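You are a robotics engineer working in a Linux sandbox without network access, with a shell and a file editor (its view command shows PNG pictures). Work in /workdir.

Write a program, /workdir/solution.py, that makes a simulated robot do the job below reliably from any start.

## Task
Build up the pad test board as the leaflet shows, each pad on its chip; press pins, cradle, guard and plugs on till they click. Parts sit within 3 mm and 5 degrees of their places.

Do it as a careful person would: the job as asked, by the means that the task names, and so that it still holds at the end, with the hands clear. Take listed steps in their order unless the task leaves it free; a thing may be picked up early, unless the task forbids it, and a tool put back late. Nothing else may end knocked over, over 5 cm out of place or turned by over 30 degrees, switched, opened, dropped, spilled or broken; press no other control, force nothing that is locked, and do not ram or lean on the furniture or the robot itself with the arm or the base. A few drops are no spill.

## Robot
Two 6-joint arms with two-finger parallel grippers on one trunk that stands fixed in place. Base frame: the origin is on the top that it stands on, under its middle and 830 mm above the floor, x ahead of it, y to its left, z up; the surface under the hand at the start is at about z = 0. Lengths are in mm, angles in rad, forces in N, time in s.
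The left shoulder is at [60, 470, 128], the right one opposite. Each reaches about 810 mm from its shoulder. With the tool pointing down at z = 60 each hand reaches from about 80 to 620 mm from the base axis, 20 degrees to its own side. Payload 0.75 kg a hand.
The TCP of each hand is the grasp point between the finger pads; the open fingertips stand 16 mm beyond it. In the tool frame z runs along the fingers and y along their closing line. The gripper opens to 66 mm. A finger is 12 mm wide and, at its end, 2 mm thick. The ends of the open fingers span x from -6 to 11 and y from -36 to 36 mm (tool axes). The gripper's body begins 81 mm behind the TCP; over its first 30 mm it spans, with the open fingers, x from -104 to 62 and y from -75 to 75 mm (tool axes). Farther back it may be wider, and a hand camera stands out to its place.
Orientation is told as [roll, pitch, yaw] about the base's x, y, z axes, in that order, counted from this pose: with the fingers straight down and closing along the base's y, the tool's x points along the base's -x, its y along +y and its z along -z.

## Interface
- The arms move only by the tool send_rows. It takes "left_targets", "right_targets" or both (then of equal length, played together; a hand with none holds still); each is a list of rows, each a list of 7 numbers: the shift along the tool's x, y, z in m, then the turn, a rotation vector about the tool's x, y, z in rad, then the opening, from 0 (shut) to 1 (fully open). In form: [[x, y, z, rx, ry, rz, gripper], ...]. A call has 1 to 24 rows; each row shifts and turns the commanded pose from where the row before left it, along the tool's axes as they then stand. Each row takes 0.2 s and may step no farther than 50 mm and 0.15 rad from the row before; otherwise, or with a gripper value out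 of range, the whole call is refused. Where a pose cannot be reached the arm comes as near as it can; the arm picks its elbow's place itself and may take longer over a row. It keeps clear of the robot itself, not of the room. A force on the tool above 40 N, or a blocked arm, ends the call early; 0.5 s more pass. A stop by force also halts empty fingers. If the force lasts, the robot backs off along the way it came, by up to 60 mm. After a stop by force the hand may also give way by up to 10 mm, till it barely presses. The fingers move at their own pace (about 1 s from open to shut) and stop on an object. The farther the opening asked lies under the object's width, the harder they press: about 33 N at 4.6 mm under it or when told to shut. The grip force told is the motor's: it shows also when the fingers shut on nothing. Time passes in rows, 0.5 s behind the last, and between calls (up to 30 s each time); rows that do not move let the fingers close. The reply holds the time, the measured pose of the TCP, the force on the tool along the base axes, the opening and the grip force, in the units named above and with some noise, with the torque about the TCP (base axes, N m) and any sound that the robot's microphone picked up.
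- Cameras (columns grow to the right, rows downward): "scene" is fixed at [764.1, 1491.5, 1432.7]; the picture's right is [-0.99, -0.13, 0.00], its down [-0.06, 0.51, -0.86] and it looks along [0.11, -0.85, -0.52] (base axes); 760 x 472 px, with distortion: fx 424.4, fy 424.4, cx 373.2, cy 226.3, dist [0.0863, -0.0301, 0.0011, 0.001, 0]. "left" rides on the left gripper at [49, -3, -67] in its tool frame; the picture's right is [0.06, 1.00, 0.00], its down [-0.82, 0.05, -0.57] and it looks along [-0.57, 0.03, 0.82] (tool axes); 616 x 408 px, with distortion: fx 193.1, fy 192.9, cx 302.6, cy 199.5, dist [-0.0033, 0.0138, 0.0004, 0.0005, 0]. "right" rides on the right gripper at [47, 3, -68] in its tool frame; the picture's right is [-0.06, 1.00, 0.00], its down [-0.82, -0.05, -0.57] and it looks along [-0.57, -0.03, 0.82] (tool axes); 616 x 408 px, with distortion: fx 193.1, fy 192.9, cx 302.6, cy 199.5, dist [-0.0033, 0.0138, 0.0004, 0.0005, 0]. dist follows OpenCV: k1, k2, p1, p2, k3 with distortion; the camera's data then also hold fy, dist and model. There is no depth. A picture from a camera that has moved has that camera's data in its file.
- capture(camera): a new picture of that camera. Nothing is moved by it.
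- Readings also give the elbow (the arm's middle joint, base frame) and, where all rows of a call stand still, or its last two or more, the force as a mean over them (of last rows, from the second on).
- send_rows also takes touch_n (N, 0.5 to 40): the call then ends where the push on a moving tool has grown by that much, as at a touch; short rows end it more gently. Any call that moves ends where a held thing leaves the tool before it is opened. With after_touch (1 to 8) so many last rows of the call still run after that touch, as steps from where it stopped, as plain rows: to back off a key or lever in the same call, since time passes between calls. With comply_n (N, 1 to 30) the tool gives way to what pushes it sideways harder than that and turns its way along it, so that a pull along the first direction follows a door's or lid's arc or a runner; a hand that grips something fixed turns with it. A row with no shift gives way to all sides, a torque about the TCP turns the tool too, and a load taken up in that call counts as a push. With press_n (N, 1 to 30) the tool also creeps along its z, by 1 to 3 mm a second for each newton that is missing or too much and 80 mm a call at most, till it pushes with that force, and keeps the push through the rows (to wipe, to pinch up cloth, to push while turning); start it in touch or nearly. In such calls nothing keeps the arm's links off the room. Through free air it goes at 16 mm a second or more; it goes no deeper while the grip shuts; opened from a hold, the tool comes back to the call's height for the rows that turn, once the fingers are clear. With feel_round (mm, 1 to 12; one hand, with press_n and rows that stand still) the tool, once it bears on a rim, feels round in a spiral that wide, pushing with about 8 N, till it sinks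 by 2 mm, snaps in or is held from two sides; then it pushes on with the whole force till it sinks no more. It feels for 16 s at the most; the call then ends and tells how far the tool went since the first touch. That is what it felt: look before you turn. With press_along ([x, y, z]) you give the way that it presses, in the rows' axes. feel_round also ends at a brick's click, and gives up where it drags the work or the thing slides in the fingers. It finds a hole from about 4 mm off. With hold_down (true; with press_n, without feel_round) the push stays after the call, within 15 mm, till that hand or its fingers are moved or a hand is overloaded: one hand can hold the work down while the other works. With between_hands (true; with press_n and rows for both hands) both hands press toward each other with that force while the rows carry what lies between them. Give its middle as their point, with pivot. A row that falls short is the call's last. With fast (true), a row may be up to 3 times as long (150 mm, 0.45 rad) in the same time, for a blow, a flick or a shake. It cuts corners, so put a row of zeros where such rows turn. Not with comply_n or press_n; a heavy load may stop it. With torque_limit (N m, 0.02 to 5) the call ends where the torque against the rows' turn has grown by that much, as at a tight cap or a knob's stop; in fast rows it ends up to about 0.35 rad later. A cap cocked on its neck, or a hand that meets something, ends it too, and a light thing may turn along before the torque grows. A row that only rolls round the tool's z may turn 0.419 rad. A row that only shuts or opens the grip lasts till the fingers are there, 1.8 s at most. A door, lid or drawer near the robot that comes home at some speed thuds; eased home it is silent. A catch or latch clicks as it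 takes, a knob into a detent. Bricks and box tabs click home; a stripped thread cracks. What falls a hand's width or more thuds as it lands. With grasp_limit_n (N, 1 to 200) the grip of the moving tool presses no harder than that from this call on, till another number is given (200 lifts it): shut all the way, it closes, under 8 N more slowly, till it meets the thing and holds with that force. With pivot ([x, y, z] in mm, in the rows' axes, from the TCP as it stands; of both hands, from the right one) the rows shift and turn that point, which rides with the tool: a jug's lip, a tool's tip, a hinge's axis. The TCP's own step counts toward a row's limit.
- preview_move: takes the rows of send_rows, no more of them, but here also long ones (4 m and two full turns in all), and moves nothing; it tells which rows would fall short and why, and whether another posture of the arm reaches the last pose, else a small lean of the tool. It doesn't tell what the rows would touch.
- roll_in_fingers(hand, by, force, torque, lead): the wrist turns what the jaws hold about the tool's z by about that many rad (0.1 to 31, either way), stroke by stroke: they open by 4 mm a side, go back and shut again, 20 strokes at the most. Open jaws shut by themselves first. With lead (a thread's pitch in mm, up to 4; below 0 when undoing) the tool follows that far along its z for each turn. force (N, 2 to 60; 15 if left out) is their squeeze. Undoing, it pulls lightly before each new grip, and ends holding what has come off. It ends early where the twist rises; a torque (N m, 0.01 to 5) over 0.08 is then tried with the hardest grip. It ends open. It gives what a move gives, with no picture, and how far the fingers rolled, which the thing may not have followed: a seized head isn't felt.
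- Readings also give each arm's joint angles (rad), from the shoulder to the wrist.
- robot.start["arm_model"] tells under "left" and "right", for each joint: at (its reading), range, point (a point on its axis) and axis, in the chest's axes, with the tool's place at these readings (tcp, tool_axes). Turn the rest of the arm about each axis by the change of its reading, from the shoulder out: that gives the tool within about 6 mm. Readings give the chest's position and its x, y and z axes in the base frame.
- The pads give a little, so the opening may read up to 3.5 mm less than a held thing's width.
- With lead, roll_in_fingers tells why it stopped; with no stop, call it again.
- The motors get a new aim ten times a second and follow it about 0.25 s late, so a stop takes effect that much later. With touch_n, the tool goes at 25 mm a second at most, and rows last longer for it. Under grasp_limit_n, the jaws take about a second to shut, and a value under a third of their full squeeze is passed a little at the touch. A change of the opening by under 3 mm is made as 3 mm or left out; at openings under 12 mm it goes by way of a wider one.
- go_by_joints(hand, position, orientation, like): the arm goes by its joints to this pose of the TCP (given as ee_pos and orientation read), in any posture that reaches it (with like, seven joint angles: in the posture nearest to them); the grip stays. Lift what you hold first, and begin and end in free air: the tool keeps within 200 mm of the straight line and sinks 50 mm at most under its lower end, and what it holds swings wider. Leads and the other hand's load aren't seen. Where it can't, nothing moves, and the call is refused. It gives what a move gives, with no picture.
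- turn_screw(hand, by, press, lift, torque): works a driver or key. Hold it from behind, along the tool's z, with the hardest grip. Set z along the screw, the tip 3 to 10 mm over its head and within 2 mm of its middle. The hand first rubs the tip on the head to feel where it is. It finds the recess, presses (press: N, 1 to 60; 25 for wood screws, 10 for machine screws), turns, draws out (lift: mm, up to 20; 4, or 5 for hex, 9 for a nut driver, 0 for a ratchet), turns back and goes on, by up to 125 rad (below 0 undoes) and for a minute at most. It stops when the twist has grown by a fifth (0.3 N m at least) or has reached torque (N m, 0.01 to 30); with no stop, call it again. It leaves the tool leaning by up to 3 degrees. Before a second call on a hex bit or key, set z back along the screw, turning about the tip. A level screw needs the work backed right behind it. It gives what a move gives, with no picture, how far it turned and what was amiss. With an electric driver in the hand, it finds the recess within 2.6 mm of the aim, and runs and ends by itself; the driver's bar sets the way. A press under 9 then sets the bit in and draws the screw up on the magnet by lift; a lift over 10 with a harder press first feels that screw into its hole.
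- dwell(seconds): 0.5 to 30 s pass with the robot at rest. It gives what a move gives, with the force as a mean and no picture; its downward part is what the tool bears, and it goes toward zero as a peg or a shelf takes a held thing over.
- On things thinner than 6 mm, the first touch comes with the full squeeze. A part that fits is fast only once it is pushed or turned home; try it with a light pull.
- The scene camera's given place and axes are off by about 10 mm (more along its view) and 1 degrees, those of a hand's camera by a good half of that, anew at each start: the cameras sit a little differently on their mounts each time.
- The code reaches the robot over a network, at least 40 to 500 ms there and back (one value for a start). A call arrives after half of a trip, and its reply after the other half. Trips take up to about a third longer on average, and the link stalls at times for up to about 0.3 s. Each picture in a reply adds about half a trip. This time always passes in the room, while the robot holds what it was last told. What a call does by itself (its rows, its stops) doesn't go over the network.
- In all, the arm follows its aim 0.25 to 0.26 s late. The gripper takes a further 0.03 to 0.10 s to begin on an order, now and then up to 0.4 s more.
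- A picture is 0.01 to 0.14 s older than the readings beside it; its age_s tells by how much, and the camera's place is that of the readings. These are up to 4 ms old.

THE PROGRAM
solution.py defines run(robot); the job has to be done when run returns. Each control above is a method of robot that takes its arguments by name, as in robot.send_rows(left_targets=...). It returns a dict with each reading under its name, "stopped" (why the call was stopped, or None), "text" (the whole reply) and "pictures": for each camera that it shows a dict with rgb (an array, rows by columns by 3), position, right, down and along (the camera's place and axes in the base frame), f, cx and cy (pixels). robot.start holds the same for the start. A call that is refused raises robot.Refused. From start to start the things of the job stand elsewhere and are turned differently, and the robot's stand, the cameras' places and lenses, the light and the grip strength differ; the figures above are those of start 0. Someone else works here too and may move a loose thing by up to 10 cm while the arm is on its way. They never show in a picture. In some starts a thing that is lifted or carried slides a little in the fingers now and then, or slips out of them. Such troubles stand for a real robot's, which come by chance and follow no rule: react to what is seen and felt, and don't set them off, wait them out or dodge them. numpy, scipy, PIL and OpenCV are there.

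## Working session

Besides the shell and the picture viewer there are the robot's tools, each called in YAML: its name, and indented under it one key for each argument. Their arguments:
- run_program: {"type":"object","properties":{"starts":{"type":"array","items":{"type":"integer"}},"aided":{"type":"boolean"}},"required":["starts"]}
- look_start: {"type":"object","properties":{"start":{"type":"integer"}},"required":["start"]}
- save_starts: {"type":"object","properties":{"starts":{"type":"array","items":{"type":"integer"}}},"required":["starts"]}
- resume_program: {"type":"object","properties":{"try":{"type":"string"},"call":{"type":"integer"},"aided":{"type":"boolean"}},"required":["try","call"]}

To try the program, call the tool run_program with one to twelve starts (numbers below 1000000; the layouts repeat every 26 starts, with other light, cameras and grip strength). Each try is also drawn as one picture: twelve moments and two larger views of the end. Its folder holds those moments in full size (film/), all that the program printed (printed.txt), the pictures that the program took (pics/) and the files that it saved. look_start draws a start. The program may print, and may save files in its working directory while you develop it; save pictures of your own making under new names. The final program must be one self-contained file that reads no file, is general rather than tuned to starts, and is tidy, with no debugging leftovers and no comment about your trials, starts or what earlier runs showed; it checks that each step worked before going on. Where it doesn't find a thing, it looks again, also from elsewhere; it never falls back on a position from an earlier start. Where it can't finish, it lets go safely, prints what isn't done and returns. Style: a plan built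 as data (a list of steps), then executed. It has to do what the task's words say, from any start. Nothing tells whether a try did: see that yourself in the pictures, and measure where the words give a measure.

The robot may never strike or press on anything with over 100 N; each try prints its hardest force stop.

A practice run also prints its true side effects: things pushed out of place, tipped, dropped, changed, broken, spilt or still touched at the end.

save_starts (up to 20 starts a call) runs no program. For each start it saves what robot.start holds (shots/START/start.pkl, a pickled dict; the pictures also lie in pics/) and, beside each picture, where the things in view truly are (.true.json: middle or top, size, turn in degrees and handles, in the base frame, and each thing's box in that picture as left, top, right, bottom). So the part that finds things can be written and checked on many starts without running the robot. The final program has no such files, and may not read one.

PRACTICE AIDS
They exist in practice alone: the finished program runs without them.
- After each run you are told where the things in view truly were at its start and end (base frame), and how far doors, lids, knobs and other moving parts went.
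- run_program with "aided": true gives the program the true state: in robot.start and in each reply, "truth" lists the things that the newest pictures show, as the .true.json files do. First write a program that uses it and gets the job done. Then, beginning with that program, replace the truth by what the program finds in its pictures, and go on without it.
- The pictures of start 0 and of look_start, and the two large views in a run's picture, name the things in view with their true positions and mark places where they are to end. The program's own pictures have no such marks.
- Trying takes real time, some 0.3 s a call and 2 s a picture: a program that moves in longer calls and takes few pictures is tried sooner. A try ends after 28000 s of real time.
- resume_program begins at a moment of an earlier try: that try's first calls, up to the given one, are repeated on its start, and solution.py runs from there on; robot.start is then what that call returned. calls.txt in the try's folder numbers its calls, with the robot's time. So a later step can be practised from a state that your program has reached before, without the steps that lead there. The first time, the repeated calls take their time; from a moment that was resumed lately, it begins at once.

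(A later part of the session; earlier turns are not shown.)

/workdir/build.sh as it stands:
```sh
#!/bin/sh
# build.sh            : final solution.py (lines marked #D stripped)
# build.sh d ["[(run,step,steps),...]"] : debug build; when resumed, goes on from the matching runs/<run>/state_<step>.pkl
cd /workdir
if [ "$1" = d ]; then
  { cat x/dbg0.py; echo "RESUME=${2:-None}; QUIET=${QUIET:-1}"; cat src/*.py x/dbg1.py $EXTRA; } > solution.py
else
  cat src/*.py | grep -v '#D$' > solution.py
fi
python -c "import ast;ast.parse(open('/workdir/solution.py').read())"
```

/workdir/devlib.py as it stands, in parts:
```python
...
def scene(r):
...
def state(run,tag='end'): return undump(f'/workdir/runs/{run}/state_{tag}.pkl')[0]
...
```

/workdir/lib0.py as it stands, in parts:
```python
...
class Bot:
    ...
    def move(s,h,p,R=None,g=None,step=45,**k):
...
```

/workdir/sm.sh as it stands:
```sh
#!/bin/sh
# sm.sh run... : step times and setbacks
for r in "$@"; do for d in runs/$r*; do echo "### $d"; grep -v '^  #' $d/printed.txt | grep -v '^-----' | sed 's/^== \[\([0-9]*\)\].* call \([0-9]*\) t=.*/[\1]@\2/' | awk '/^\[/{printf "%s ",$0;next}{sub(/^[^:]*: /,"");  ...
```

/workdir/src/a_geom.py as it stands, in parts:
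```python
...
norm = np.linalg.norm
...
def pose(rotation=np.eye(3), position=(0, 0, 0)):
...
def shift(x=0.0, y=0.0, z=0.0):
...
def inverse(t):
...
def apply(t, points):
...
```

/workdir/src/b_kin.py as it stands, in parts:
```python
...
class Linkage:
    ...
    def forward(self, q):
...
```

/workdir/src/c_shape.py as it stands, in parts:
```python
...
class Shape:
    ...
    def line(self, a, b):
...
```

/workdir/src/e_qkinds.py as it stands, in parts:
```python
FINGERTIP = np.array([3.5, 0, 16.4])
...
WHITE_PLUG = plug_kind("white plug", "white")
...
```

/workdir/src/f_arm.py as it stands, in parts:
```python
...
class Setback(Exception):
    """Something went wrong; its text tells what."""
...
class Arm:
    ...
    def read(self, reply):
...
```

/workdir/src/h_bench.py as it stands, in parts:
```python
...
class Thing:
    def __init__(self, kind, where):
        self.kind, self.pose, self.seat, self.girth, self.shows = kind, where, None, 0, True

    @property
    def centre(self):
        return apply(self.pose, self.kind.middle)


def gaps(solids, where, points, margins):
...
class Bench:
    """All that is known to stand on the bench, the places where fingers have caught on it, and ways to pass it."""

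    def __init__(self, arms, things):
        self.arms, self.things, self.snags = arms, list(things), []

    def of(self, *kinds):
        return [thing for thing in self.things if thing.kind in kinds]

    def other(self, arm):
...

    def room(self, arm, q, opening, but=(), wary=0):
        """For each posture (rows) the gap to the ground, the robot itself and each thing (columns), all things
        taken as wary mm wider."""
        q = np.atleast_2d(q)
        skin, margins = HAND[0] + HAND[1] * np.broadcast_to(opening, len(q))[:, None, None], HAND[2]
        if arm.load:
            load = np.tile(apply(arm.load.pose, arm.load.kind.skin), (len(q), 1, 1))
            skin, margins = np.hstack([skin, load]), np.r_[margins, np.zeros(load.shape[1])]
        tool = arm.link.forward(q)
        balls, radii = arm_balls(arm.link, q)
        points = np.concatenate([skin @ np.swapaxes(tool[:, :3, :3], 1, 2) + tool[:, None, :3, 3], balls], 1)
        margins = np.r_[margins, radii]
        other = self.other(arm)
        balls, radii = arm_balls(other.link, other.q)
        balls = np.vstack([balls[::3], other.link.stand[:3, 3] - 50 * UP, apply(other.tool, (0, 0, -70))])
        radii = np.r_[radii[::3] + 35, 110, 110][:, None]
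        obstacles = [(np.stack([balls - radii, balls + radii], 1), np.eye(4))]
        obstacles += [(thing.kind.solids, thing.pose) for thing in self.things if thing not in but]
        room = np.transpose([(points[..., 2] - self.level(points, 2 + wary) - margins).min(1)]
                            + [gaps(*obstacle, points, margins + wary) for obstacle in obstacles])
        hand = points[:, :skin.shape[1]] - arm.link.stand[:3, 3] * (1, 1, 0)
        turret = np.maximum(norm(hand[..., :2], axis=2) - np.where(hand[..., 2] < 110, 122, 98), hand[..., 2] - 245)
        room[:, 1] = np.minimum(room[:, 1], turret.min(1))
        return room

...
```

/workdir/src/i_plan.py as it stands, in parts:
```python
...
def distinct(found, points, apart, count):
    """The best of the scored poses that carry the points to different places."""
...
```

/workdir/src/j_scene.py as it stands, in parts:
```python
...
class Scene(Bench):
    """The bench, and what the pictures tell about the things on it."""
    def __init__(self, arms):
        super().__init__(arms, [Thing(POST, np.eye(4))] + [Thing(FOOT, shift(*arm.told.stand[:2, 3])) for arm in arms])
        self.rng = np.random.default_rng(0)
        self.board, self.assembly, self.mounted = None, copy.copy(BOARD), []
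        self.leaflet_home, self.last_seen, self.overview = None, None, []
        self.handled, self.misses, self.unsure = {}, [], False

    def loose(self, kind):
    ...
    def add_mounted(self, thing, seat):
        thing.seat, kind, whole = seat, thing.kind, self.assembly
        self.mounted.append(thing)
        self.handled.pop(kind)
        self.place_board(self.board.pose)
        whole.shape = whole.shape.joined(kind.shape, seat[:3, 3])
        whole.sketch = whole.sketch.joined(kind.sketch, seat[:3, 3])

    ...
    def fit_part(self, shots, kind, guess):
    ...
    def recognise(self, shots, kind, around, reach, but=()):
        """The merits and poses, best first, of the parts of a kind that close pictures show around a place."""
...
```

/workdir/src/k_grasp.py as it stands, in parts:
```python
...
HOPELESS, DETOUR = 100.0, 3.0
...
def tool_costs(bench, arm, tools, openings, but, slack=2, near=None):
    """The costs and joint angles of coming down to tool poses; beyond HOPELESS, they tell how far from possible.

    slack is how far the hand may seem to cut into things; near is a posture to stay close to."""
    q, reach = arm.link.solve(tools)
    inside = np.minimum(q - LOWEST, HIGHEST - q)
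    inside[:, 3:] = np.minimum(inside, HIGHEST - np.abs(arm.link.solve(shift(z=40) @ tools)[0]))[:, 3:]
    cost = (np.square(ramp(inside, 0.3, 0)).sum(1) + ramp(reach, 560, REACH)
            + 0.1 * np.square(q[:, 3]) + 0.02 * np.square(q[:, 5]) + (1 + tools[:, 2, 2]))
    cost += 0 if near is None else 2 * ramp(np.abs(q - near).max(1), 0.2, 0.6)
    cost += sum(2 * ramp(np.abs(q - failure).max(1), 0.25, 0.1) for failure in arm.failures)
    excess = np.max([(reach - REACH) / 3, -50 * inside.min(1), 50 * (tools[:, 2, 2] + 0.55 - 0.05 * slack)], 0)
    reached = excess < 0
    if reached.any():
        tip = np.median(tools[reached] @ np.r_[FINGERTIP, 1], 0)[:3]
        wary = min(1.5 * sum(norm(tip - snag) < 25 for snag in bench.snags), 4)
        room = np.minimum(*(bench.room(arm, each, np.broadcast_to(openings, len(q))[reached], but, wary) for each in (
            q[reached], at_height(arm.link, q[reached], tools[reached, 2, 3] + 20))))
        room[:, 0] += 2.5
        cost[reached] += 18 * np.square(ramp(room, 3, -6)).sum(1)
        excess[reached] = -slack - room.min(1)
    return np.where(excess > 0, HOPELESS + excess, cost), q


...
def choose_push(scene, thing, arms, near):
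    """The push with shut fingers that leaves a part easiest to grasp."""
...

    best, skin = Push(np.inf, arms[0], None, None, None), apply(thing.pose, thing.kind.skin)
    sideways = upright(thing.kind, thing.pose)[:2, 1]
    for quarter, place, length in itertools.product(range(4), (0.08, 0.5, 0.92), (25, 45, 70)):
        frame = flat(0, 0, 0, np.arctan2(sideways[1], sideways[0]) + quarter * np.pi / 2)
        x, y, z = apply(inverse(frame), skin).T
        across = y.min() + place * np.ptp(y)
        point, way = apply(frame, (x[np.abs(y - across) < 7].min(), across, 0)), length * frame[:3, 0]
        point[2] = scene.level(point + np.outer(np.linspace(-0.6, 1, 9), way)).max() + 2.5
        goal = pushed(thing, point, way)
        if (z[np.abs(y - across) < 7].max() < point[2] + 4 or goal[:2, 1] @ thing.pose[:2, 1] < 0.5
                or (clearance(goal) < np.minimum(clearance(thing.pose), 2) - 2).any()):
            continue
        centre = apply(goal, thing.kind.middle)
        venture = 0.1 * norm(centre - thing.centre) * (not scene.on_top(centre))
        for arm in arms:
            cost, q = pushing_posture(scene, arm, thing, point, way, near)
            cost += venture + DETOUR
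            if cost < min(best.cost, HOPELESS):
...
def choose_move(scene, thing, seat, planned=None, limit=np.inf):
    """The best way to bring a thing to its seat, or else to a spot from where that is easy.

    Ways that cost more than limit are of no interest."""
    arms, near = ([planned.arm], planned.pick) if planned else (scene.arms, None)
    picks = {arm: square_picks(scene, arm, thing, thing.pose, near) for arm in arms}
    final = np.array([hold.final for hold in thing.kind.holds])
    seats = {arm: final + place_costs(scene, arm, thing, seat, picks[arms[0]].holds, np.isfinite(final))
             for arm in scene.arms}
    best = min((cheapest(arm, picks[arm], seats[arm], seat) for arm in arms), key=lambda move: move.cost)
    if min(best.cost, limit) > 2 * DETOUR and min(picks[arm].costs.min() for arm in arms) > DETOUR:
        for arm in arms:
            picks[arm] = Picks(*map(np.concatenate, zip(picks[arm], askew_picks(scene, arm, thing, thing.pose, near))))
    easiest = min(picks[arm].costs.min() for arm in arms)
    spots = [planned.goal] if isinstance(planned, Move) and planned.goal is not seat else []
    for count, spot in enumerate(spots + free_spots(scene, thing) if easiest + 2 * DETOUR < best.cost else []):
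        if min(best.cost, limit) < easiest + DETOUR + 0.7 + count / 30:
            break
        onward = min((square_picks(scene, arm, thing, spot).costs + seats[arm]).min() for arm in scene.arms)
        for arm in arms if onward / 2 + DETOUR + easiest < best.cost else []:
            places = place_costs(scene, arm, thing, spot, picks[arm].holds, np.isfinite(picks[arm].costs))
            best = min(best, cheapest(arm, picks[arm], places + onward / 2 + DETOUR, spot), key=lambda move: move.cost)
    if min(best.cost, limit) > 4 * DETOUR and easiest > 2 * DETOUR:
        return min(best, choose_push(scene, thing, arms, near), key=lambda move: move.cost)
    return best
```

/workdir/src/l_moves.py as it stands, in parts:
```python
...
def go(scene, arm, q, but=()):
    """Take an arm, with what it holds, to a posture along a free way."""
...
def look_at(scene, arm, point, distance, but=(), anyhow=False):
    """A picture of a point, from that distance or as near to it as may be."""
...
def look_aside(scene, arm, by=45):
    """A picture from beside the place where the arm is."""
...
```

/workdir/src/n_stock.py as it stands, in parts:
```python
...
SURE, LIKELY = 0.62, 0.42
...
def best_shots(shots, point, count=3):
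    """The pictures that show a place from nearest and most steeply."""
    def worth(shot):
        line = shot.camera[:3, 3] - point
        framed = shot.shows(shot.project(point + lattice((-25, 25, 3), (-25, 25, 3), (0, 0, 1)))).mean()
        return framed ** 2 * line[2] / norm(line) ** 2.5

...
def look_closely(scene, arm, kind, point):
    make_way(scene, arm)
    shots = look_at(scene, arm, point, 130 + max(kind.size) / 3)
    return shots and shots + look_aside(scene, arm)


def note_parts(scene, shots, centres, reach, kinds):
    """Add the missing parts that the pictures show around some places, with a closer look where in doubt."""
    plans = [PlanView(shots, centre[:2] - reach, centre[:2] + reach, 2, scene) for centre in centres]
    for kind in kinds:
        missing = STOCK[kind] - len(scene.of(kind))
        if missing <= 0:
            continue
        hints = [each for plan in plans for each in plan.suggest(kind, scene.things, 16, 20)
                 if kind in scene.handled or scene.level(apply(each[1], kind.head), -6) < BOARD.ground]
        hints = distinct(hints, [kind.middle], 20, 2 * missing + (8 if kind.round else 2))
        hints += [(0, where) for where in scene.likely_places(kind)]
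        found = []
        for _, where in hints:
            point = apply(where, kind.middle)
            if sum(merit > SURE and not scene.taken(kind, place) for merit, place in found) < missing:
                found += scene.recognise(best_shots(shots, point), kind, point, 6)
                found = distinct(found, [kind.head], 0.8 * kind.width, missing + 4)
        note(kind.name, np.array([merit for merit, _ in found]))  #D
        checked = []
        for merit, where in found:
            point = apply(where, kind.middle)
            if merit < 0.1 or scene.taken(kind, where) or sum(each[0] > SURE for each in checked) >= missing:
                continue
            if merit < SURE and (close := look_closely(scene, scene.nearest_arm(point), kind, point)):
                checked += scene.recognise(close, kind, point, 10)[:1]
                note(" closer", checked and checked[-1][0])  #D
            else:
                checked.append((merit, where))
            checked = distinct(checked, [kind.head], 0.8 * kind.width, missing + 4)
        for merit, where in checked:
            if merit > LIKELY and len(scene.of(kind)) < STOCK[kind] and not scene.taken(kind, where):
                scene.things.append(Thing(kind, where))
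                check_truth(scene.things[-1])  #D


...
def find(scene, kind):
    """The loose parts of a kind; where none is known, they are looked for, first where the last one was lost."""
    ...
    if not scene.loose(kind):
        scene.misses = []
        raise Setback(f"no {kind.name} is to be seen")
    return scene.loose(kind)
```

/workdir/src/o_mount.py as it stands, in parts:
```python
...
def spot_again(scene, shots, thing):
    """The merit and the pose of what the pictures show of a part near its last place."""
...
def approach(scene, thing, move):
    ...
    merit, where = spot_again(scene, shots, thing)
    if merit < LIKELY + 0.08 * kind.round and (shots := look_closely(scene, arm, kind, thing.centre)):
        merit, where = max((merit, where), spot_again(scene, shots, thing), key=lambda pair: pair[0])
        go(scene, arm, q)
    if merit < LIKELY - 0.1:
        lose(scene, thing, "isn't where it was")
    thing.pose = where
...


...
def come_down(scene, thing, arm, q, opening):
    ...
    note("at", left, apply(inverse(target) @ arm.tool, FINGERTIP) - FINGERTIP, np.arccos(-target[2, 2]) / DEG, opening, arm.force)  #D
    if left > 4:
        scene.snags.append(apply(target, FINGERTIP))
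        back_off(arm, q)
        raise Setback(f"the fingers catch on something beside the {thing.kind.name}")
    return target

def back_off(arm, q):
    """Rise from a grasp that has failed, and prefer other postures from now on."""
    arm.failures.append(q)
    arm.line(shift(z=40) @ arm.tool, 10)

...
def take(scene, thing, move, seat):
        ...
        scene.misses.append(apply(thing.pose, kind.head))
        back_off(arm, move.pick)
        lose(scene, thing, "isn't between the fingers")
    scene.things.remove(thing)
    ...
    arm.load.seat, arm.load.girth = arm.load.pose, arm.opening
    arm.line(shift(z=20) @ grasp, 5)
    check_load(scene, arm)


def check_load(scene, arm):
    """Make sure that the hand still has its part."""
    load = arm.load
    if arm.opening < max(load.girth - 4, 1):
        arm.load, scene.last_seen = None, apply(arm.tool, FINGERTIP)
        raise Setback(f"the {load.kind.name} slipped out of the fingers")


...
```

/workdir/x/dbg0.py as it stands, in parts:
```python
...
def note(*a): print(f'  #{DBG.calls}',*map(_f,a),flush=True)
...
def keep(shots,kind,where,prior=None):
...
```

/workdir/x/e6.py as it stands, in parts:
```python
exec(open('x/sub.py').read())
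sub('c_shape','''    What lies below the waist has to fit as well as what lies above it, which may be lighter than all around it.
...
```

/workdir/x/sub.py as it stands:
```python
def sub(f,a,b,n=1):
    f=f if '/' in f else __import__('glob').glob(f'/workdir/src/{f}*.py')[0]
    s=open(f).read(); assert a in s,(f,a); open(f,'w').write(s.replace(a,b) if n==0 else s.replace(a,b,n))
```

```bash
cd /workdir && cat > /tmp/e3.py <<'EOF'
exec(open('x/sub.py').read())
sub('n_stock','return framed ** 2 * line[2] / norm(line) ** 2.5','return framed ** 2 * line[2] ** 2 / norm(line) ** 3.5')
sub('n_stock','''    shots = look_at(scene, arm, point, 130 + max(kind.size) / 3)
    return shots and shots + look_aside(scene, arm)
''','''    shots = look_at(scene, arm, point, 105 + max(kind.size) / 2)
    return shots and shots + look_aside(scene, arm, 25)


def freshest(scene, kind, found):
    """The scored poses, each counting the less the more often its place has been examined in vain."""
    return [(score * 0.7 ** sum(norm(apply(where, kind.middle) - place) < 20 for place in scene.examined), where)
            for score, where in found]
''')
sub('n_stock','hints = distinct(hints, [kind.middle]','hints = distinct(freshest(scene, kind, hints), [kind.middle]')
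sub('n_stock','found += scene.recognise(best_shots(shots, point), kind, point, 6)','found += freshest(scene, kind, scene.recognise(best_shots(shots, point), kind, point, 6))')
sub('n_stock','if merit < 0.1 or scene.taken','if merit < 0.1 * scene.rigour or scene.taken')
sub('n_stock','''                note(" closer", checked and checked[-1][0])  #D
''','''                scene.examined.append(point)
                note(" closer", point, checked and checked[-1][0])  #D
                checked and keep(close, kind, checked[-1][1])  #D
''')
sub('n_stock','if merit > LIKELY and len(scene.of(kind))','if merit > LIKELY * scene.rigour and len(scene.of(kind))')
sub('n_stock','''        scene.misses = []
        raise Setback(f"no {kind.name} is to be seen")''','''        scene.misses, scene.rigour = scene.misses[1:], 0.88 * scene.rigour
        raise Setback(f"no {kind.name} is to be seen")''')
sub('j_scene','''        self.handled, self.misses, self.unsure = {}, [], False
''','''        self.handled, self.misses, self.examined, self.rigour, self.unsure = {}, [], [], 1.0, False
''')
sub('j_scene','''        self.handled.pop(kind)
''','''        self.handled.pop(kind)
        self.examined, self.rigour = [], 1.0
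''')
sub('o_mount','''    if merit < LIKELY + 0.08 * kind.round and (shots := look_closely(scene, arm, kind, thing.centre)):
        merit, where = max((merit, where), spot_again(scene, shots, thing), key=lambda pair: pair[0])
        go(scene, arm, q)
    if merit < LIKELY - 0.1:
''','''    if merit < LIKELY + 0.08 * kind.round and (steep := look_closely(scene, arm, kind, thing.centre)):
        merit, where = max((merit, where), spot_again(scene, steep, thing), key=lambda pair: pair[0])
        fit = scene.fit_part(shots, kind, where)
        note("  refit", fit.score, apply(fit.pose, kind.head) - apply(where, kind.head))  #D
        where = fit.pose if fit.score > 0.5 else where
        go(scene, arm, q)
    if merit < 0.75 * LIKELY * scene.rigour:
''')
sub('o_mount','''    if left > 4:
        scene.snags.append''','''    if left > 5.5 + scene.wariness(apply(target, FINGERTIP)):
        scene.snags.append''')
sub('k_grasp','''        tip = np.median(tools[reached] @ np.r_[FINGERTIP, 1], 0)[:3]
        wary = min(1.5 * sum(norm(tip - snag) < 25 for snag in bench.snags), 4)
''','''        wary = bench.wariness(np.median(tools[reached] @ np.r_[FINGERTIP, 1], 0)[:3])
''')
sub('h_bench','''    def room(self''','''    def wariness(self, point):
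        """How much wider (mm) things are to be taken around a point, the more often fingers have caught there."""
        return min(1.5 * sum(norm(point - snag) < 25 for snag in self.snags), 4)

    def room(self''')
sub('k_grasp','.max() + 2.5\n','.max() + 1.5\n')
sub('k_grasp','.max() < point[2] + 4 or','.max() < point[2] + 2.5 or')
EOF
python /tmp/e3.py; ./build.sh d && python x/names.py | head; time KEEP=1 python smoke.py 050_start20 3 7 16 2>&1 | tail -15 | cut -c1-200; cat smoke.py
```

```text
unused globals ['sys']
unused methods ['persistent_id', 'persistent_load']
unused attrs {'prior', '__getstate__', '__setstate__', 'last'}
long [7, 14, 18, 679, 681, 814, 847, 1559, 1587, 1603, 2235, 2236, 2261, 2325, 2544, 2664, 2668, 2670, 2694, 2701, 2702]
stock 0.00096893310546875 ['camera post', "robot's foot", "robot's foot", 'board', 'sign', 'leaflet', 'heat sink tray', 'fan tray', 'heat sink', 'cradle', 'guard', 'fan', 'fan', 'blue pad', 'yellow pa
  #0 move blue pad Move left 1.85 True
  #0 approach blue pad [0.82]
Traceback (most recent call last):
  File "/workdir/smoke.py", line 20, in <module>
    try: st.action(sc,*st.details); print('done',k)
         ~~~~~~~~~^^^^^^^^^^^^^^^^
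  File "SRC", line 2568, in mount
  File "SRC", line 2555, in fetch
  File "SRC", line 2243, in prepare
  File "SRC", line 2224, in approach
AttributeError: 'Scene' object has no attribute 'rigour'
# offline smoke test: python smoke.py <run>: stock from the run's comb shots, then one mount of some kinds with a fake robot
from devlib import *
import devlib,re,sys
_s=open('p8.py').read(); exec(_s[_s.index('def stock_shots'):_s.index('ZS=')])
run=sys.argv[1]; sc=state(run,'3'); S=stock_shots(run,sc); sc.calibrate(S,(3,))
sc.assembly=copy.copy(BOARD); KEEP=os.environ.get('KEEP')
if not KEEP: sc.things=[t for t in sc.things if not t.kind.holds]
class Fake:
    def __init__(s,arm): s.a=arm
def send(self,aims,rest=1,**o):
    for a in aims:
        self.aim=a; e=a-sag(a)-self.q; self.q=self.q+np.sign(e)*np.maximum(np.abs(e)-play(a),0)
    self.opening=self.width if self.width>0 else devlib.W-.6; self.force=np.zeros(3); return True
def look(self):
    s=copy.copy(best_shots(S,apply(self.tool,FINGERTIP)*(1,1,0),1)[0]); return s
Arm.send=send; Arm.look=look
t=time.time(); note_parts(sc,S,[g.centre for g in sc.of(SINK_TRAY,FAN_TRAY,BOARD)],270,tuple(STOCK)); print('stock',time.time()-t,[t.kind.name for t in sc.things])
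for k in map(int,sys.argv[2:]):
    st=PLAN[k]; devlib.W=st.details[0].kind.width
    try: st.action(sc,*st.details); print('done',k)
    except Setback as e: print('setback',k,e); [setattr(a,'load',None) for a in sc.arms]
real	0m3.884s
user	0m6.395s
sys	0m0.168s
```

```bash
cd /workdir && sed -i "s/^sc.assembly=copy.copy(BOARD);/sc.__dict__={**Scene(sc.arms).__dict__,**sc.__dict__}; sc.assembly=copy.copy(BOARD);/" smoke.py && time python smoke.py 050_start20 3 7 16 2>&1 | tail -32 | cut -c1-200; cat > t60.py <<'EOF'
from devlib import *
sc=state('052_start2630',16); sc.__dict__={**Scene(sc.arms).__dict__,**sc.__dict__}
th=sc.of(WHITE_PLUG)[0]; print(th.centre,th.pose[:3,2])
seat=sc.board.pose@shift(0,-39,21.7)
for i in range(5):
    t=time.time(); m=choose_move(sc,th,seat); T=m.arm.link.forward(m.pick); print(type(m).__name__,round(m.cost,1),apply(inverse(th.pose)@T,FINGERTIP),apply(T,FINGERTIP)[2].round(1),'lean',np.degrees(np.arccos(-T[2,2])).round(),'roll',np.degrees(np.arcsin(T[2,1])).round(),getattr(m,'way',None),round(time.time()-t))
    sc.snags.append(apply(T,FINGERTIP)); m.arm.failures.append(m.pick)
p=choose_push(sc,th,sc.arms,None); print(p.cost,p.way)
EOF
python t60.py
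```

```text
  #0 board 0.79 1404 [0.01 0.04 0.01 0.12 -0.02 0.02]
  #0 mounted 0.53 0.38 228 [-0.97 -1.24 -0 0 0 -0.05]
setback 3 the blue pad doesn't sit right
  #0 move pin Move right 0.60 True
  #0 approach pin [0.65 0.34 0.26 0.17]
  #0 then Move 0.59 True
  #0 at 0.16 [0.09 0.07 -0.13] 32.95 25 [0 0 0]
  #0 shut 12.40
  #0 held 0.08 0.27 188 [-7.97 0.04 -0.66 -0.01 4.73 0] [-2.14 0.18 -19 -0.04 1.55 0]
  #0 held 0.10 0.20 376 [-8.88 -0.01 -0.23 -0.05 6.46 0] [-8.17 0.03 -14 0.2 -3.3 -0]
  #0 board 0.80 1237 [-0.02 -0.04 -0.05 -0.14 -0.02 -0.01]
  #0 over [0.02 -0.04 0.52]
  #0 over [-0.03 -0.02 0.18]
  #0 in [0 0] -0.80 [-0.03 -0.03 -0.8]
  #0 pushed -5.84 0 [0 0 0] [-0.03 -0.03 -5.84]
  #0 pushed -5.84 0 [0 0 0] [-0.03 -0.03 -5.84]
  #0 pushed -5.84 0 [0 0 0] [-0.03 -0.03 -5.84]
  #0 board 0.79 1374 [0.03 0.04 0.04 0.13 0.02 0]
  #0 mounted 0.28 0.85 292 [-0.05 -0.41 -0.8 1.72 -1.93 0.01]
setback 7 the pin doesn't sit right
  #0 move white plug Move left 7.29 False
  #0 approach white plug [0.45 0.41 0.41 0.4]
  #0 approach white plug [0.38 0.37 0.17 0]
  #0   refit 0.44 [0.01 -0.01 -0.11]
  #0 then Move 7.47 False
  #0 at 0.17 [-0.16 -0.04 -0.17] 7.05 25.69 [0 0 0]
  #0 shut 12.00
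  #0 move white plug Move left 0.78 True
  #0 approach white plug [0 0 0 0]
  #0 approach white plug [0 0 0 0]
  #0   refit 0.00 [0 0 0]
setback 16 the white plug isn't where it was
[680.84 426.96   6.89] [-0.73  0.69 -0.03]
Move 9.1 [ 2.65  0.41 18.36] 4.2 lean 26.0 roll 14.0 None 2
Move 9.4 [ 3.21  0.26 18.05] 3.6 lean 26.0 roll -14.0 None 2
Move 9.6 [ 2.36 -0.3  22.44] 4.4 lean 39.0 roll -16.0 None 2
Move 9.2 [ 2.56  0.07 16.24] 4.3 lean 34.0 roll 14.0 None 2
Move 9.7 [ 2.34  0.65 20.82] 4.4 lean 44.0 roll 15.0 None 2
8.891484583287173 [23.41 24.66  0.  ]
real	1m24.680s
user	2m15.901s
sys	0m1.281s
```

```bash
cd /workdir && cat > /tmp/e4.py <<'EOF'
exec(open('x/sub.py').read())
sub('k_grasp','''    if min(best.cost, limit) > 4 * DETOUR and easiest > 2 * DETOUR:
        return min(best, choose_push(scene, thing, arms, near), key=lambda move: move.cost)
    return best
''','''    wary = scene.wariness(thing.centre)
    if min(best.cost, limit) + 2 * wary > 4 * DETOUR and easiest + wary > 2 * DETOUR:
        push = choose_push(scene, thing, arms, near)
        return push if push.cost < best.cost + wary else best
    return best
''')
sub('h_bench','''the more often fingers have caught there."""
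        return min(1.5 * sum(norm(point - snag) < 25 for''','''the more grasps have failed there."""
        return min(1.5 * sum(norm(point - snag) < 30 for''')
sub('h_bench','the places where fingers have caught on it','the places where grasps have failed')
sub('o_mount','''        scene.snags.append(apply(target, FINGERTIP))
        back_off(arm, q)
''','''        back_off(scene, arm, q)
''')
sub('o_mount','''def back_off(arm, q):
    """Rise from a grasp that has failed, and prefer other postures from now on."""
    arm.failures.append(q)
''','''def back_off(scene, arm, q):
    """Rise from a grasp that has failed, and prefer other ways from now on."""
    arm.failures.append(q)
    scene.snags.append(apply(arm.link.forward(q), FINGERTIP))
''')
sub('o_mount','''        back_off(arm, move.pick)
        lose''','''        back_off(scene, arm, move.pick)
        lose''')
sub('o_mount','''    arm.line(shift(z=20) @ grasp, 5)
    check_load(scene, arm)


def check_load(scene, arm):
    """Make sure that the hand still has its part."""
    load = arm.load
    if arm.opening < max(load.girth - 4, 1):
''','''    arm.line(shift(z=20) @ grasp, 5)
    if not arm.has_load:
        back_off(scene, arm, move.pick)
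    check_load(scene, arm)


def check_load(scene, arm):
    """Make sure that the hand still has its part."""
    load = arm.load
    if not arm.has_load:
''')
sub('f_arm','''    def send(self''','''    @property
    def has_load(self):
        return self.opening > max(self.load.girth - 4, 1)

    def send(self''')
EOF
python /tmp/e4.py; ./build.sh d && python x/names.py | head -3; KEEP=1 python smoke.py 050_start20 7 2>&1 | tail -3 | cut -c1-200; python t60.py
```

```text
unused globals ['sys']
unused methods ['persistent_id', 'persistent_load']
unused attrs {'__getstate__', 'last', '__setstate__', 'prior'}
  #0 board 0.79 1410 [0.02 0.08 0.08 0.17 0.02 -0.02]
  #0 mounted 0.28 0.85 294 [-0.17 -0.23 0.27 2.21 0.29 0.01]
setback 7 the pin doesn't sit right
[680.84 426.96   6.89] [-0.73  0.69 -0.03]
Move 9.1 [ 2.65  0.41 18.36] 4.2 lean 26.0 roll 14.0 None 2
Push 8.9 [-4.88 18.3  15.93] 11.8 lean 27.0 roll -1.0 [23.41 24.66  0.  ] 11
Push 8.9 [-4.61 18.3  15.94] 11.5 lean 22.0 roll 4.0 [23.41 24.66  0.  ] 9
Push 8.9 [-4.79 18.3  15.93] 11.7 lean 24.0 roll 5.0 [23.41 24.66  0.  ] 9
Push 9.0 [-4.91 18.3  15.93] 11.8 lean 26.0 roll -15.0 [23.41 24.66  0.  ] 8
9.042023517808236 [23.41 24.66  0.  ]
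```

run_program:
  starts: [2653,2656,2606,2607]

```text
start 2653: the program ran to its end; ended at 2558 s after 1460 calls; force stops 0; side effects: none; picture: runs/053_start2653/film.png
truly, at the start (base frame, mm): pad test board middle [474.0, -150.0, 22.0], turned -118.0 degrees; gap pad middle [717.0, -255.0, 19.0], turned 134.0 degrees; gap pad middle [672.0, -209.0, 18.0], turned 134.0 degrees; gap pad middle [763.0, -302.0, 20.0], turned 134.0 degrees; heat sink middle [662.0, -309.0, 23.0], turned 134.0 degrees; cooling fan middle [288.0, 86.0, 18.0], turned -114.0 degrees; cooling fan middle [366.0, -38.0, 18.0], turned 83.0 degrees; push pin middle [803.0, -321.0, 14.0], turned -33.0 degrees; push pin middle [642.0, -458.0, 6.0], turned -127.0 degrees; push pin middle [559.0, -427.0, 6.0], turned -49.0 degrees; push pin middle [619.0, -135.0, 6.0], turned -47.0 degrees; fan cradle middle [389.0, 55.0, 20.0], turned 143.0 degrees; fan guard middle [229.0, 156.0, 16.0], turned -136.0 degrees; sensor plug middle [320.0, -79.0, 14.0], turned -137.0 degrees; sensor plug middle [328.0, 155.0, 14.0], turned 78.0 degrees; sensor plug middle [432.0, 101.0, 9.0], turned 144.0 degrees
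truly, at the end (base frame, mm): pad test board middle [474.0, -149.0, 22.0], turned -118.0 degrees; heat sink middle [485.0, -155.0, 47.0], turned -118.0 degrees; cooling fan middle [475.0, -175.0, 75.0], turned -117.0 degrees; cooling fan middle [495.0, -136.0, 75.0], turned 63.0 degrees; push pin middle [531.0, -105.0, 43.0], turned -78.0 degrees; push pin middle [438.0, -205.0, 44.0], turned -40.0 degrees; push pin middle [499.0, -88.0, 44.0], turned 111.0 degrees; fan cradle middle [485.0, -155.0, 61.0], turned 62.0 degrees; fan guard middle [485.0, -155.0, 80.0], turned -117.0 degrees; sensor plug middle [458.0, -96.0, 38.0], turned 127.0 degrees; sensor plug middle [439.0, -131.0, 38.0], turned 132.0 degrees; sensor plug middle [421.0, -167.0, 38.0], turned 109.0 degrees; test board leaflet middle [212.0, -282.0, 133.0], turned 144.0 degrees
 0.84 0.97 -0]
  #1413 ok 151s cpu 5s
== [] lay down what is held call 1413 t=2434
  #1415 ok 1s cpu 0s
== [18] put the leaflet back call 1415 t=2438
  #1429 leaflet 0.75 713 [-0.39 -1.95 -0 -0.01 0 -1.09]
  #1429 way 25 [-1.26 -0.92 2.26 -0 1.23 -1.54]
  #1433 gripped 2.70 [-0.6 1 7.1]
  #1445 set 2.70 [-0.4 -4.3 -0.5] [-1.27 -2.48 -3.18]
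  #1458 leaflet 0.58 776 [-1.14 3 -0 -0.02 -0.01 -0.12]
  #1460 ok 72s cpu 3s
== [19] take the hands away call 1460 t=2558
  #1460 ok 0s cpu 0s
The board is built up.
----------------------------------------------------------------------------------------------------------------------------------------------------------------------------------------------------------------------------------------------------------------------------------------------------------------------------------------------------------------------------------------------------------------------------------------------------------------------------------------------------------------------------------------------------------------------------------------------------------------------------------------------------------------------------------------------------------------------------------------------------------------------------------------------------------------------------------------------------------------------------------------------------------------------------------------------------------------------------------------------------------------------------------------------------------------------------------------------------------------------------------------------------------------------------------------------------------------------------------------------------------------------------------------------------------------------------------------------------------------------------------------------------------------------------------------------------------------------------------------------------------------------------------------------------------------------------------------------------------------------------------------------------------------------------------------------------------------------------------------------------------------------------------------------------------------------------------------------------------------------------------------------------------------------------------------------------------------------------------------------------------------------------------------------------------------------

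start 2656: the program ran to its end; ended at 2467 s after 1543 calls; force stops 1, the hardest at 40 N; side effects: none; picture: runs/053_start2656/film.png
truly, at the start (base frame, mm): pad test board middle [486.0, 101.0, 22.0], turned -62.0 degrees; gap pad middle [320.0, -132.0, 19.0], turned 44.0 degrees; gap pad middle [367.0, -87.0, 18.0], turned 44.0 degrees; gap pad middle [273.0, -177.0, 20.0], turned 44.0 degrees; heat sink middle [267.0, -77.0, 23.0], turned 44.0 degrees; cooling fan middle [582.0, 274.0, 18.0], turned 45.0 degrees; cooling fan middle [642.0, 334.0, 18.0], turned 45.0 degrees; push pin middle [354.0, -154.0, 14.0], turned -60.0 degrees; push pin middle [217.0, 91.0, 6.0], turned -3.0 degrees; push pin middle [168.0, -96.0, 14.0], turned -9.0 degrees; fan cradle middle [685.0, 206.0, 20.0], turned 83.0 degrees; fan guard middle [754.0, 348.0, 15.0], turned -176.0 degrees; sensor plug middle [647.0, 395.0, 14.0], turned -31.0 degrees; sensor plug middle [681.0, 427.0, 7.0], turned 136.0 degrees; sensor plug middle [507.0, 292.0, 14.0], turned -136.0 degrees; heat sink board middle [275.0, -85.0, 13.0], turned 44.0 degrees
truly, at the end (base frame, mm): pad test board middle [486.0, 101.0, 22.0], turned -62.0 degrees; heat sink middle [496.0, 106.0, 47.0], turned 118.0 degrees; cooling fan middle [485.0, 126.0, 75.0], turned 28.0 degrees; cooling fan middle [505.0, 87.0, 75.0], turned 28.0 degrees; push pin middle [511.0, 39.0, 43.0], turned -31.0 degrees; push pin middle [450.0, 156.0, 43.0], turned 165.0 degrees; fan cradle middle [496.0, 106.0, 61.0], turned 118.0 degrees; fan guard middle [495.0, 106.0, 80.0], turned 118.0 degrees; sensor plug middle [432.0, 118.0, 38.0], turned -122.0 degrees; sensor plug middle [451.0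, 82.0, 38.0], turned -156.0 degrees; sensor plug middle [470.0, 47.0, 38.0], turned 167.0 degrees; test board leaflet middle [240.0, 282.0, 133.0], turned 35.0 degrees
truly, parts that move: seventh island drawer slides from 0 (shut) to 360 (open) mm: 0 at the start, 0 to 0 on the way, 0 at the end; sixth island drawer slides from 0 (shut) to 360 (open) mm: 0 at the start, 0 to 0 on the way, 0 at the end
ped in row 9 (left hand): the held thing left the tool; the commanded pose is now the measured one [0.8 -1.8 -1.6]
  #1499 set 0.00 [0.8 -1.8 -1.6] [-124 362 53]
  #1512 leaflet 0.48 567 [5.85 43 0 0 -0 -0.53]
  #1512 way 25 [-1.88 -0.93 2.27 0.32 1.39 0.87]
  #1517 gripped 2.60 [0.6 -1 2.2]
  #1528 set 2.60 [2.4 -3.4 6.9] [-0.03 1.1 -3.25]
  #1541 leaflet 0.55 1020 [-3.86 3 -0.01 -0.05 0 1.18]
  #1543 ok 85s cpu 5s
== [19] take the hands away call 1543 t=2467
  #1543 ok 0s cpu 0s
The board is built up.
-----------------------------------------------------------------------------------------------------------------------------------------------------------------------------------------------------------------------------------------------------------------------------------------------------------------------------------------------------------------------------------------------------------------------------------------------------------------------------------------------------------------------------------------------------------------------------------------------------------------------------------------------------------------------------------------------------------------------------------------------------------------------------------------------------------------------------------------------------------------------------------------------------------------------------------------------------------------------------------------------------------------------------------------------------------------------------------------------------------------------------------------------------------------------------------------------------------------------------------------------------------------------------------------------------------------------------------------------------------------------------------------------------------------------------------------------------------------------------------------------------------------------------------------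-----------------------------------------------------------------------------------------------------------------------------------------------------------------------------------------------------------------------------------------------------------------------------------------------------------------------------------------------------------------------------------------------------------------------------------------------------------------------------------------------------------------------------

start 2606: the simulator could not run this start; take another

start 2607: the program ran to its end; ended at 2623 s after 1573 calls; force stops 0; side effects: none; picture: runs/053_start2607/film.png
truly, at the start (base frame, mm): pad test board middle [243.0, 40.0, 22.0], turned -18.0 degrees; heat sink middle [272.0, 270.0, 23.0], turned -90.0 degrees; cooling fan middle [345.0, -109.0, 16.0], turned 75.0 degrees; cooling fan middle [378.0, -357.0, 16.0], turned -90.0 degrees; push pin middle [272.0, 418.0, 6.0], turned -56.0 degrees; push pin middle [255.0, 156.0, 14.0], turned -78.0 degrees; push pin middle [393.0, 358.0, 6.0], turned -19.0 degrees; fan cradle middle [189.0, -185.0, 20.0], turned 6.0 degrees; fan guard middle [141.0, -283.0, 14.0], turned -84.0 degrees; sensor plug middle [319.0, -179.0, 14.0], turned -138.0 degrees; sensor plug middle [326.0, -394.0, 6.0], turned -47.0 degrees; test board leaflet middle [513.0, 46.0, 133.0], turned -95.0 degrees; fan board middle [260.0, -245.0, 13.0], turned -90.0 degrees; heat sink board middle [260.0, 270.0, 13.0], turned -90.0 degrees; table sign middle [470.0, -550.0, 55.0], turned -176.0 degrees
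truly, at the end (base frame, mm): pad test board middle [243.0, 39.0, 22.0], turned -18.0 degrees; heat sink middle [247.0, 51.0, 47.0], turned -18.0 degrees; cooling fan middle [225.0, 57.0, 75.0], turned 72.0 degrees; push pin middle [190.0, 88.0, 43.0], turned 116.0 degrees; push pin middle [315.0, 47.0, 43.0], turned 37.0 degrees; push pin middle [179.0, 54.0, 44.0], turned 15.0 degrees; fan cradle middle [247.0, 51.0, 61.0], turned -18.0 degrees; fan guard middle [247.0, 51.0, 80.0], turned -18.0 degrees; sensor plug middle [231.0, 2.0, 38.0], turned -28.0 degrees; table sign middle [470.0, -550.0, 55.0], turned -176.0 degrees; heat sink board middle [260.0, 270.0, 13.0], turned -90.0 degrees; fan board middle [261.0, -244.0, 13.0], turned -90.0 degrees
truly, parts that move: seventh island drawer slides from 0 (shut) to 360 (open) mm: 0 at the start, 0 to 0 on the way, 0 at the end; sixth island drawer slides from 0 (shut) to 360 (open) mm: 0 at the start, 0 to 0 on the way, 0 at the end
er [-0.13 -0.21 0.63]
  #1555 in [0 0] 1.40 [0.64 -0.09 1.4]
  #1560 TEXT right heard: snap
  #1560 pushed 0.21 1 [-0.8 -2.8 20] [0.65 -0.42 0.21]
  #1570 board 0.63 1737 [0.06 -0.16 0.96 0.7 0.59 0.02]
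  #1570 mounted 0.63 0.38 264 [-0.5 -0.58 -0.65 -0.65 2.81 0]
  #1570 ok 67s cpu 7s
== [] lay down what is held call 1570 t=2615
  #1571 ok 1s cpu 0s
== [18] put the leaflet back call 1571 t=2617
  #1571 ok 0s cpu 0s
== [19] take the hands away call 1571 t=2617
  #1573 ok 3s cpu 0s
The board is built up.
----------------------------------------------------------------------------------------------------------------------------------------------------------------------------------------------------------------------------------------------------------------------------------------------------------------------------------------------------------------------------------------------------------------------------------------------------------------------------------------------------------------------------------------------------------------------------------------------------------------------------------------------------------------------------------------------------------------------------------------------------------------------------------------------------------------------------------------------------------------------------------------------------------------------------------------------------------------------------------------------------------------------------------------------------------------------------------------------------------------------------------------------------------------------------------------------------------------------------------------------------------------------------------------------------------------------------------------------------------------------------------------------------------------------------------------------------------------------------------------------------------------------------------------------------------------------------------------------------------------------------------------------------------------------------------------------------------------------------------------------------------------------------------------------------------------------------------------------------------------------------------------------------------------------------------------------------------------------------------------------------------------------------------------------------------------------
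```

```bash
cd /workdir; ./sm.sh 053 | cut -c1-200; grep -h "STOPPED\|nudged" runs/053_*/printed.txt | cut -c1-200; sed -n '/== \[16\]/,/== \[17\]/p' runs/053_start2656/printed.txt | cut -c1-150
```

```text
### runs/053_start2607
[0]@0 [1]@135 [2]@135 [3]@318 [4]@360 [5]@404 [6]@449 [7]@504 [8]@563 [9]@622 [10]@708 [11]@928 [12]@997 
     ! the fan isn't between the fingers
[13]@1079 [14]@1227 [15]@1287 [16]@1400 [17]@1509 []@1570 [18]@1571 [19]@1571 
     ! The board is built up.

### runs/053_start2653
[0]@0 [1]@130 [2]@184 [3]@282 [4]@335 [5]@385 [6]@429 [7]@491 [8]@556 [9]@646 [10]@736 [11]@848 [12]@934 [13]@993 [14]@1043 [15]@1113 [16]@1214 [17]@1291 []@1413 [18]@1415 [19]@1460 
     ! The board is built up.

### runs/053_start2656
[0]@0 [1]@132 [2]@190 [3]@291 [4]@349 [5]@405 [6]@464 [7]@515 [8]@574 [9]@649 [10]@705 [11]@808 [12]@935 [13]@1009 [14]@1078 [15]@1140 [16]@1238 [17]@1353 
     ! the fingers catch on something beside the orange plug
[]@1482 [18]@1482 [19]@1543 
     ! The board is built up.

  #1111   taken SLID [0.3 0.01 -4.41 -0.09 1.21 -0.25]
  #1114   taken SLID [0.33 0.04 -4.41 -0.15 1.18 -0.27]
  #1464 STOPPED left stopped in row 2 (left hand): the force on the tool passed its limit at 40 N (the readings are from after the stop); the commande
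  #1499 STOPPED left stopped in row 9 (left hand): the held thing left the tool; the commanded pose is now the measured one [0.8 -1.8 -1.6]
  #834 nudged [-2.3 0.17 -3.23] [-21 10 1.5]
  #1392 nudged [0.73 -2.65 2.24] [15 -8.5 -1.8]
  #1464 STOPPED left stopped in row 2 (left hand): the force on the tool passed its limit at 40 N (the readings are from after the stop); the commanded pose is n [-2 5 1.9]
  #1499 STOPPED left stopped in row 9 (left hand): the held thing left the tool; the commanded pose is now the measured one [0.8 -1.8 -1.6]
== [16] press the white plug in call 1238 t=1933
  #1240 move white plug Move left 9.06 False
  #1248 approach white plug [0.67 0]
  #1248 then Move 7.72 False
  #1262 at 3.92 [1.58 1.03 -3.46] 22.68 27.10 [-20 -2 -0.1]
  #1263 shut 11.00
  #1274 move white plug Move left 0.82 True
  #1282 approach white plug [0.49]
  #1288 approach white plug [0.31 0]
  #1288   refit 0.49 [-0.02 -0.04 -0.06]
  #1289 then Move 0.85 True
  #1302 at 1.16 [0.91 0.14 -0.74] 41.61 24.60 [-2.5 2.4 1.3]
  #1303 shut 11.20
  #1309 held 0.68 0.68 110 [0.82 -0.02 -0.47 -0.03 2.87 0] [-3.7 0.06 1.16 0.04 1.77 0]
  #1309   taken  [0.2 -0.02 -0.22 -0.03 2.87 0]
  #1312 held 0.74 0.74 214 [-3.67 0.06 1.13 0.04 1.76 0] [-3.68 0.06 1.13 0.03 1.79 0]
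  #1312   taken  [-1.28 0.07 0.17 0.04 1.76 0]
  #1312 board 0.60 1332 [-0.32 0.62 0.51 1.02 0.05 0.06]
  #1316 over [-0.22 -0.15 -0.69]
  #1330 over [0.77 0.08 0.87]
  #1338 in [0 0] 0.17 [0.22 -0.3 0.17]
  #1343 TEXT left heard: snap
  #1343 pushed -0.80 1 [3.7 -5.3 20] [0.2 -0.04 -0.8]
  #1353 board 0.63 1737 [0.36 -0.59 -0.59 -1.05 0.02 -0.09]
  #1353 mounted 0.66 1.00 258 [0.52 0.01 -1.35 -0.37 0.03 0]
  #1353 ok 120s cpu 10s
== [17] press the orange plug in call 1353 t=2100
```

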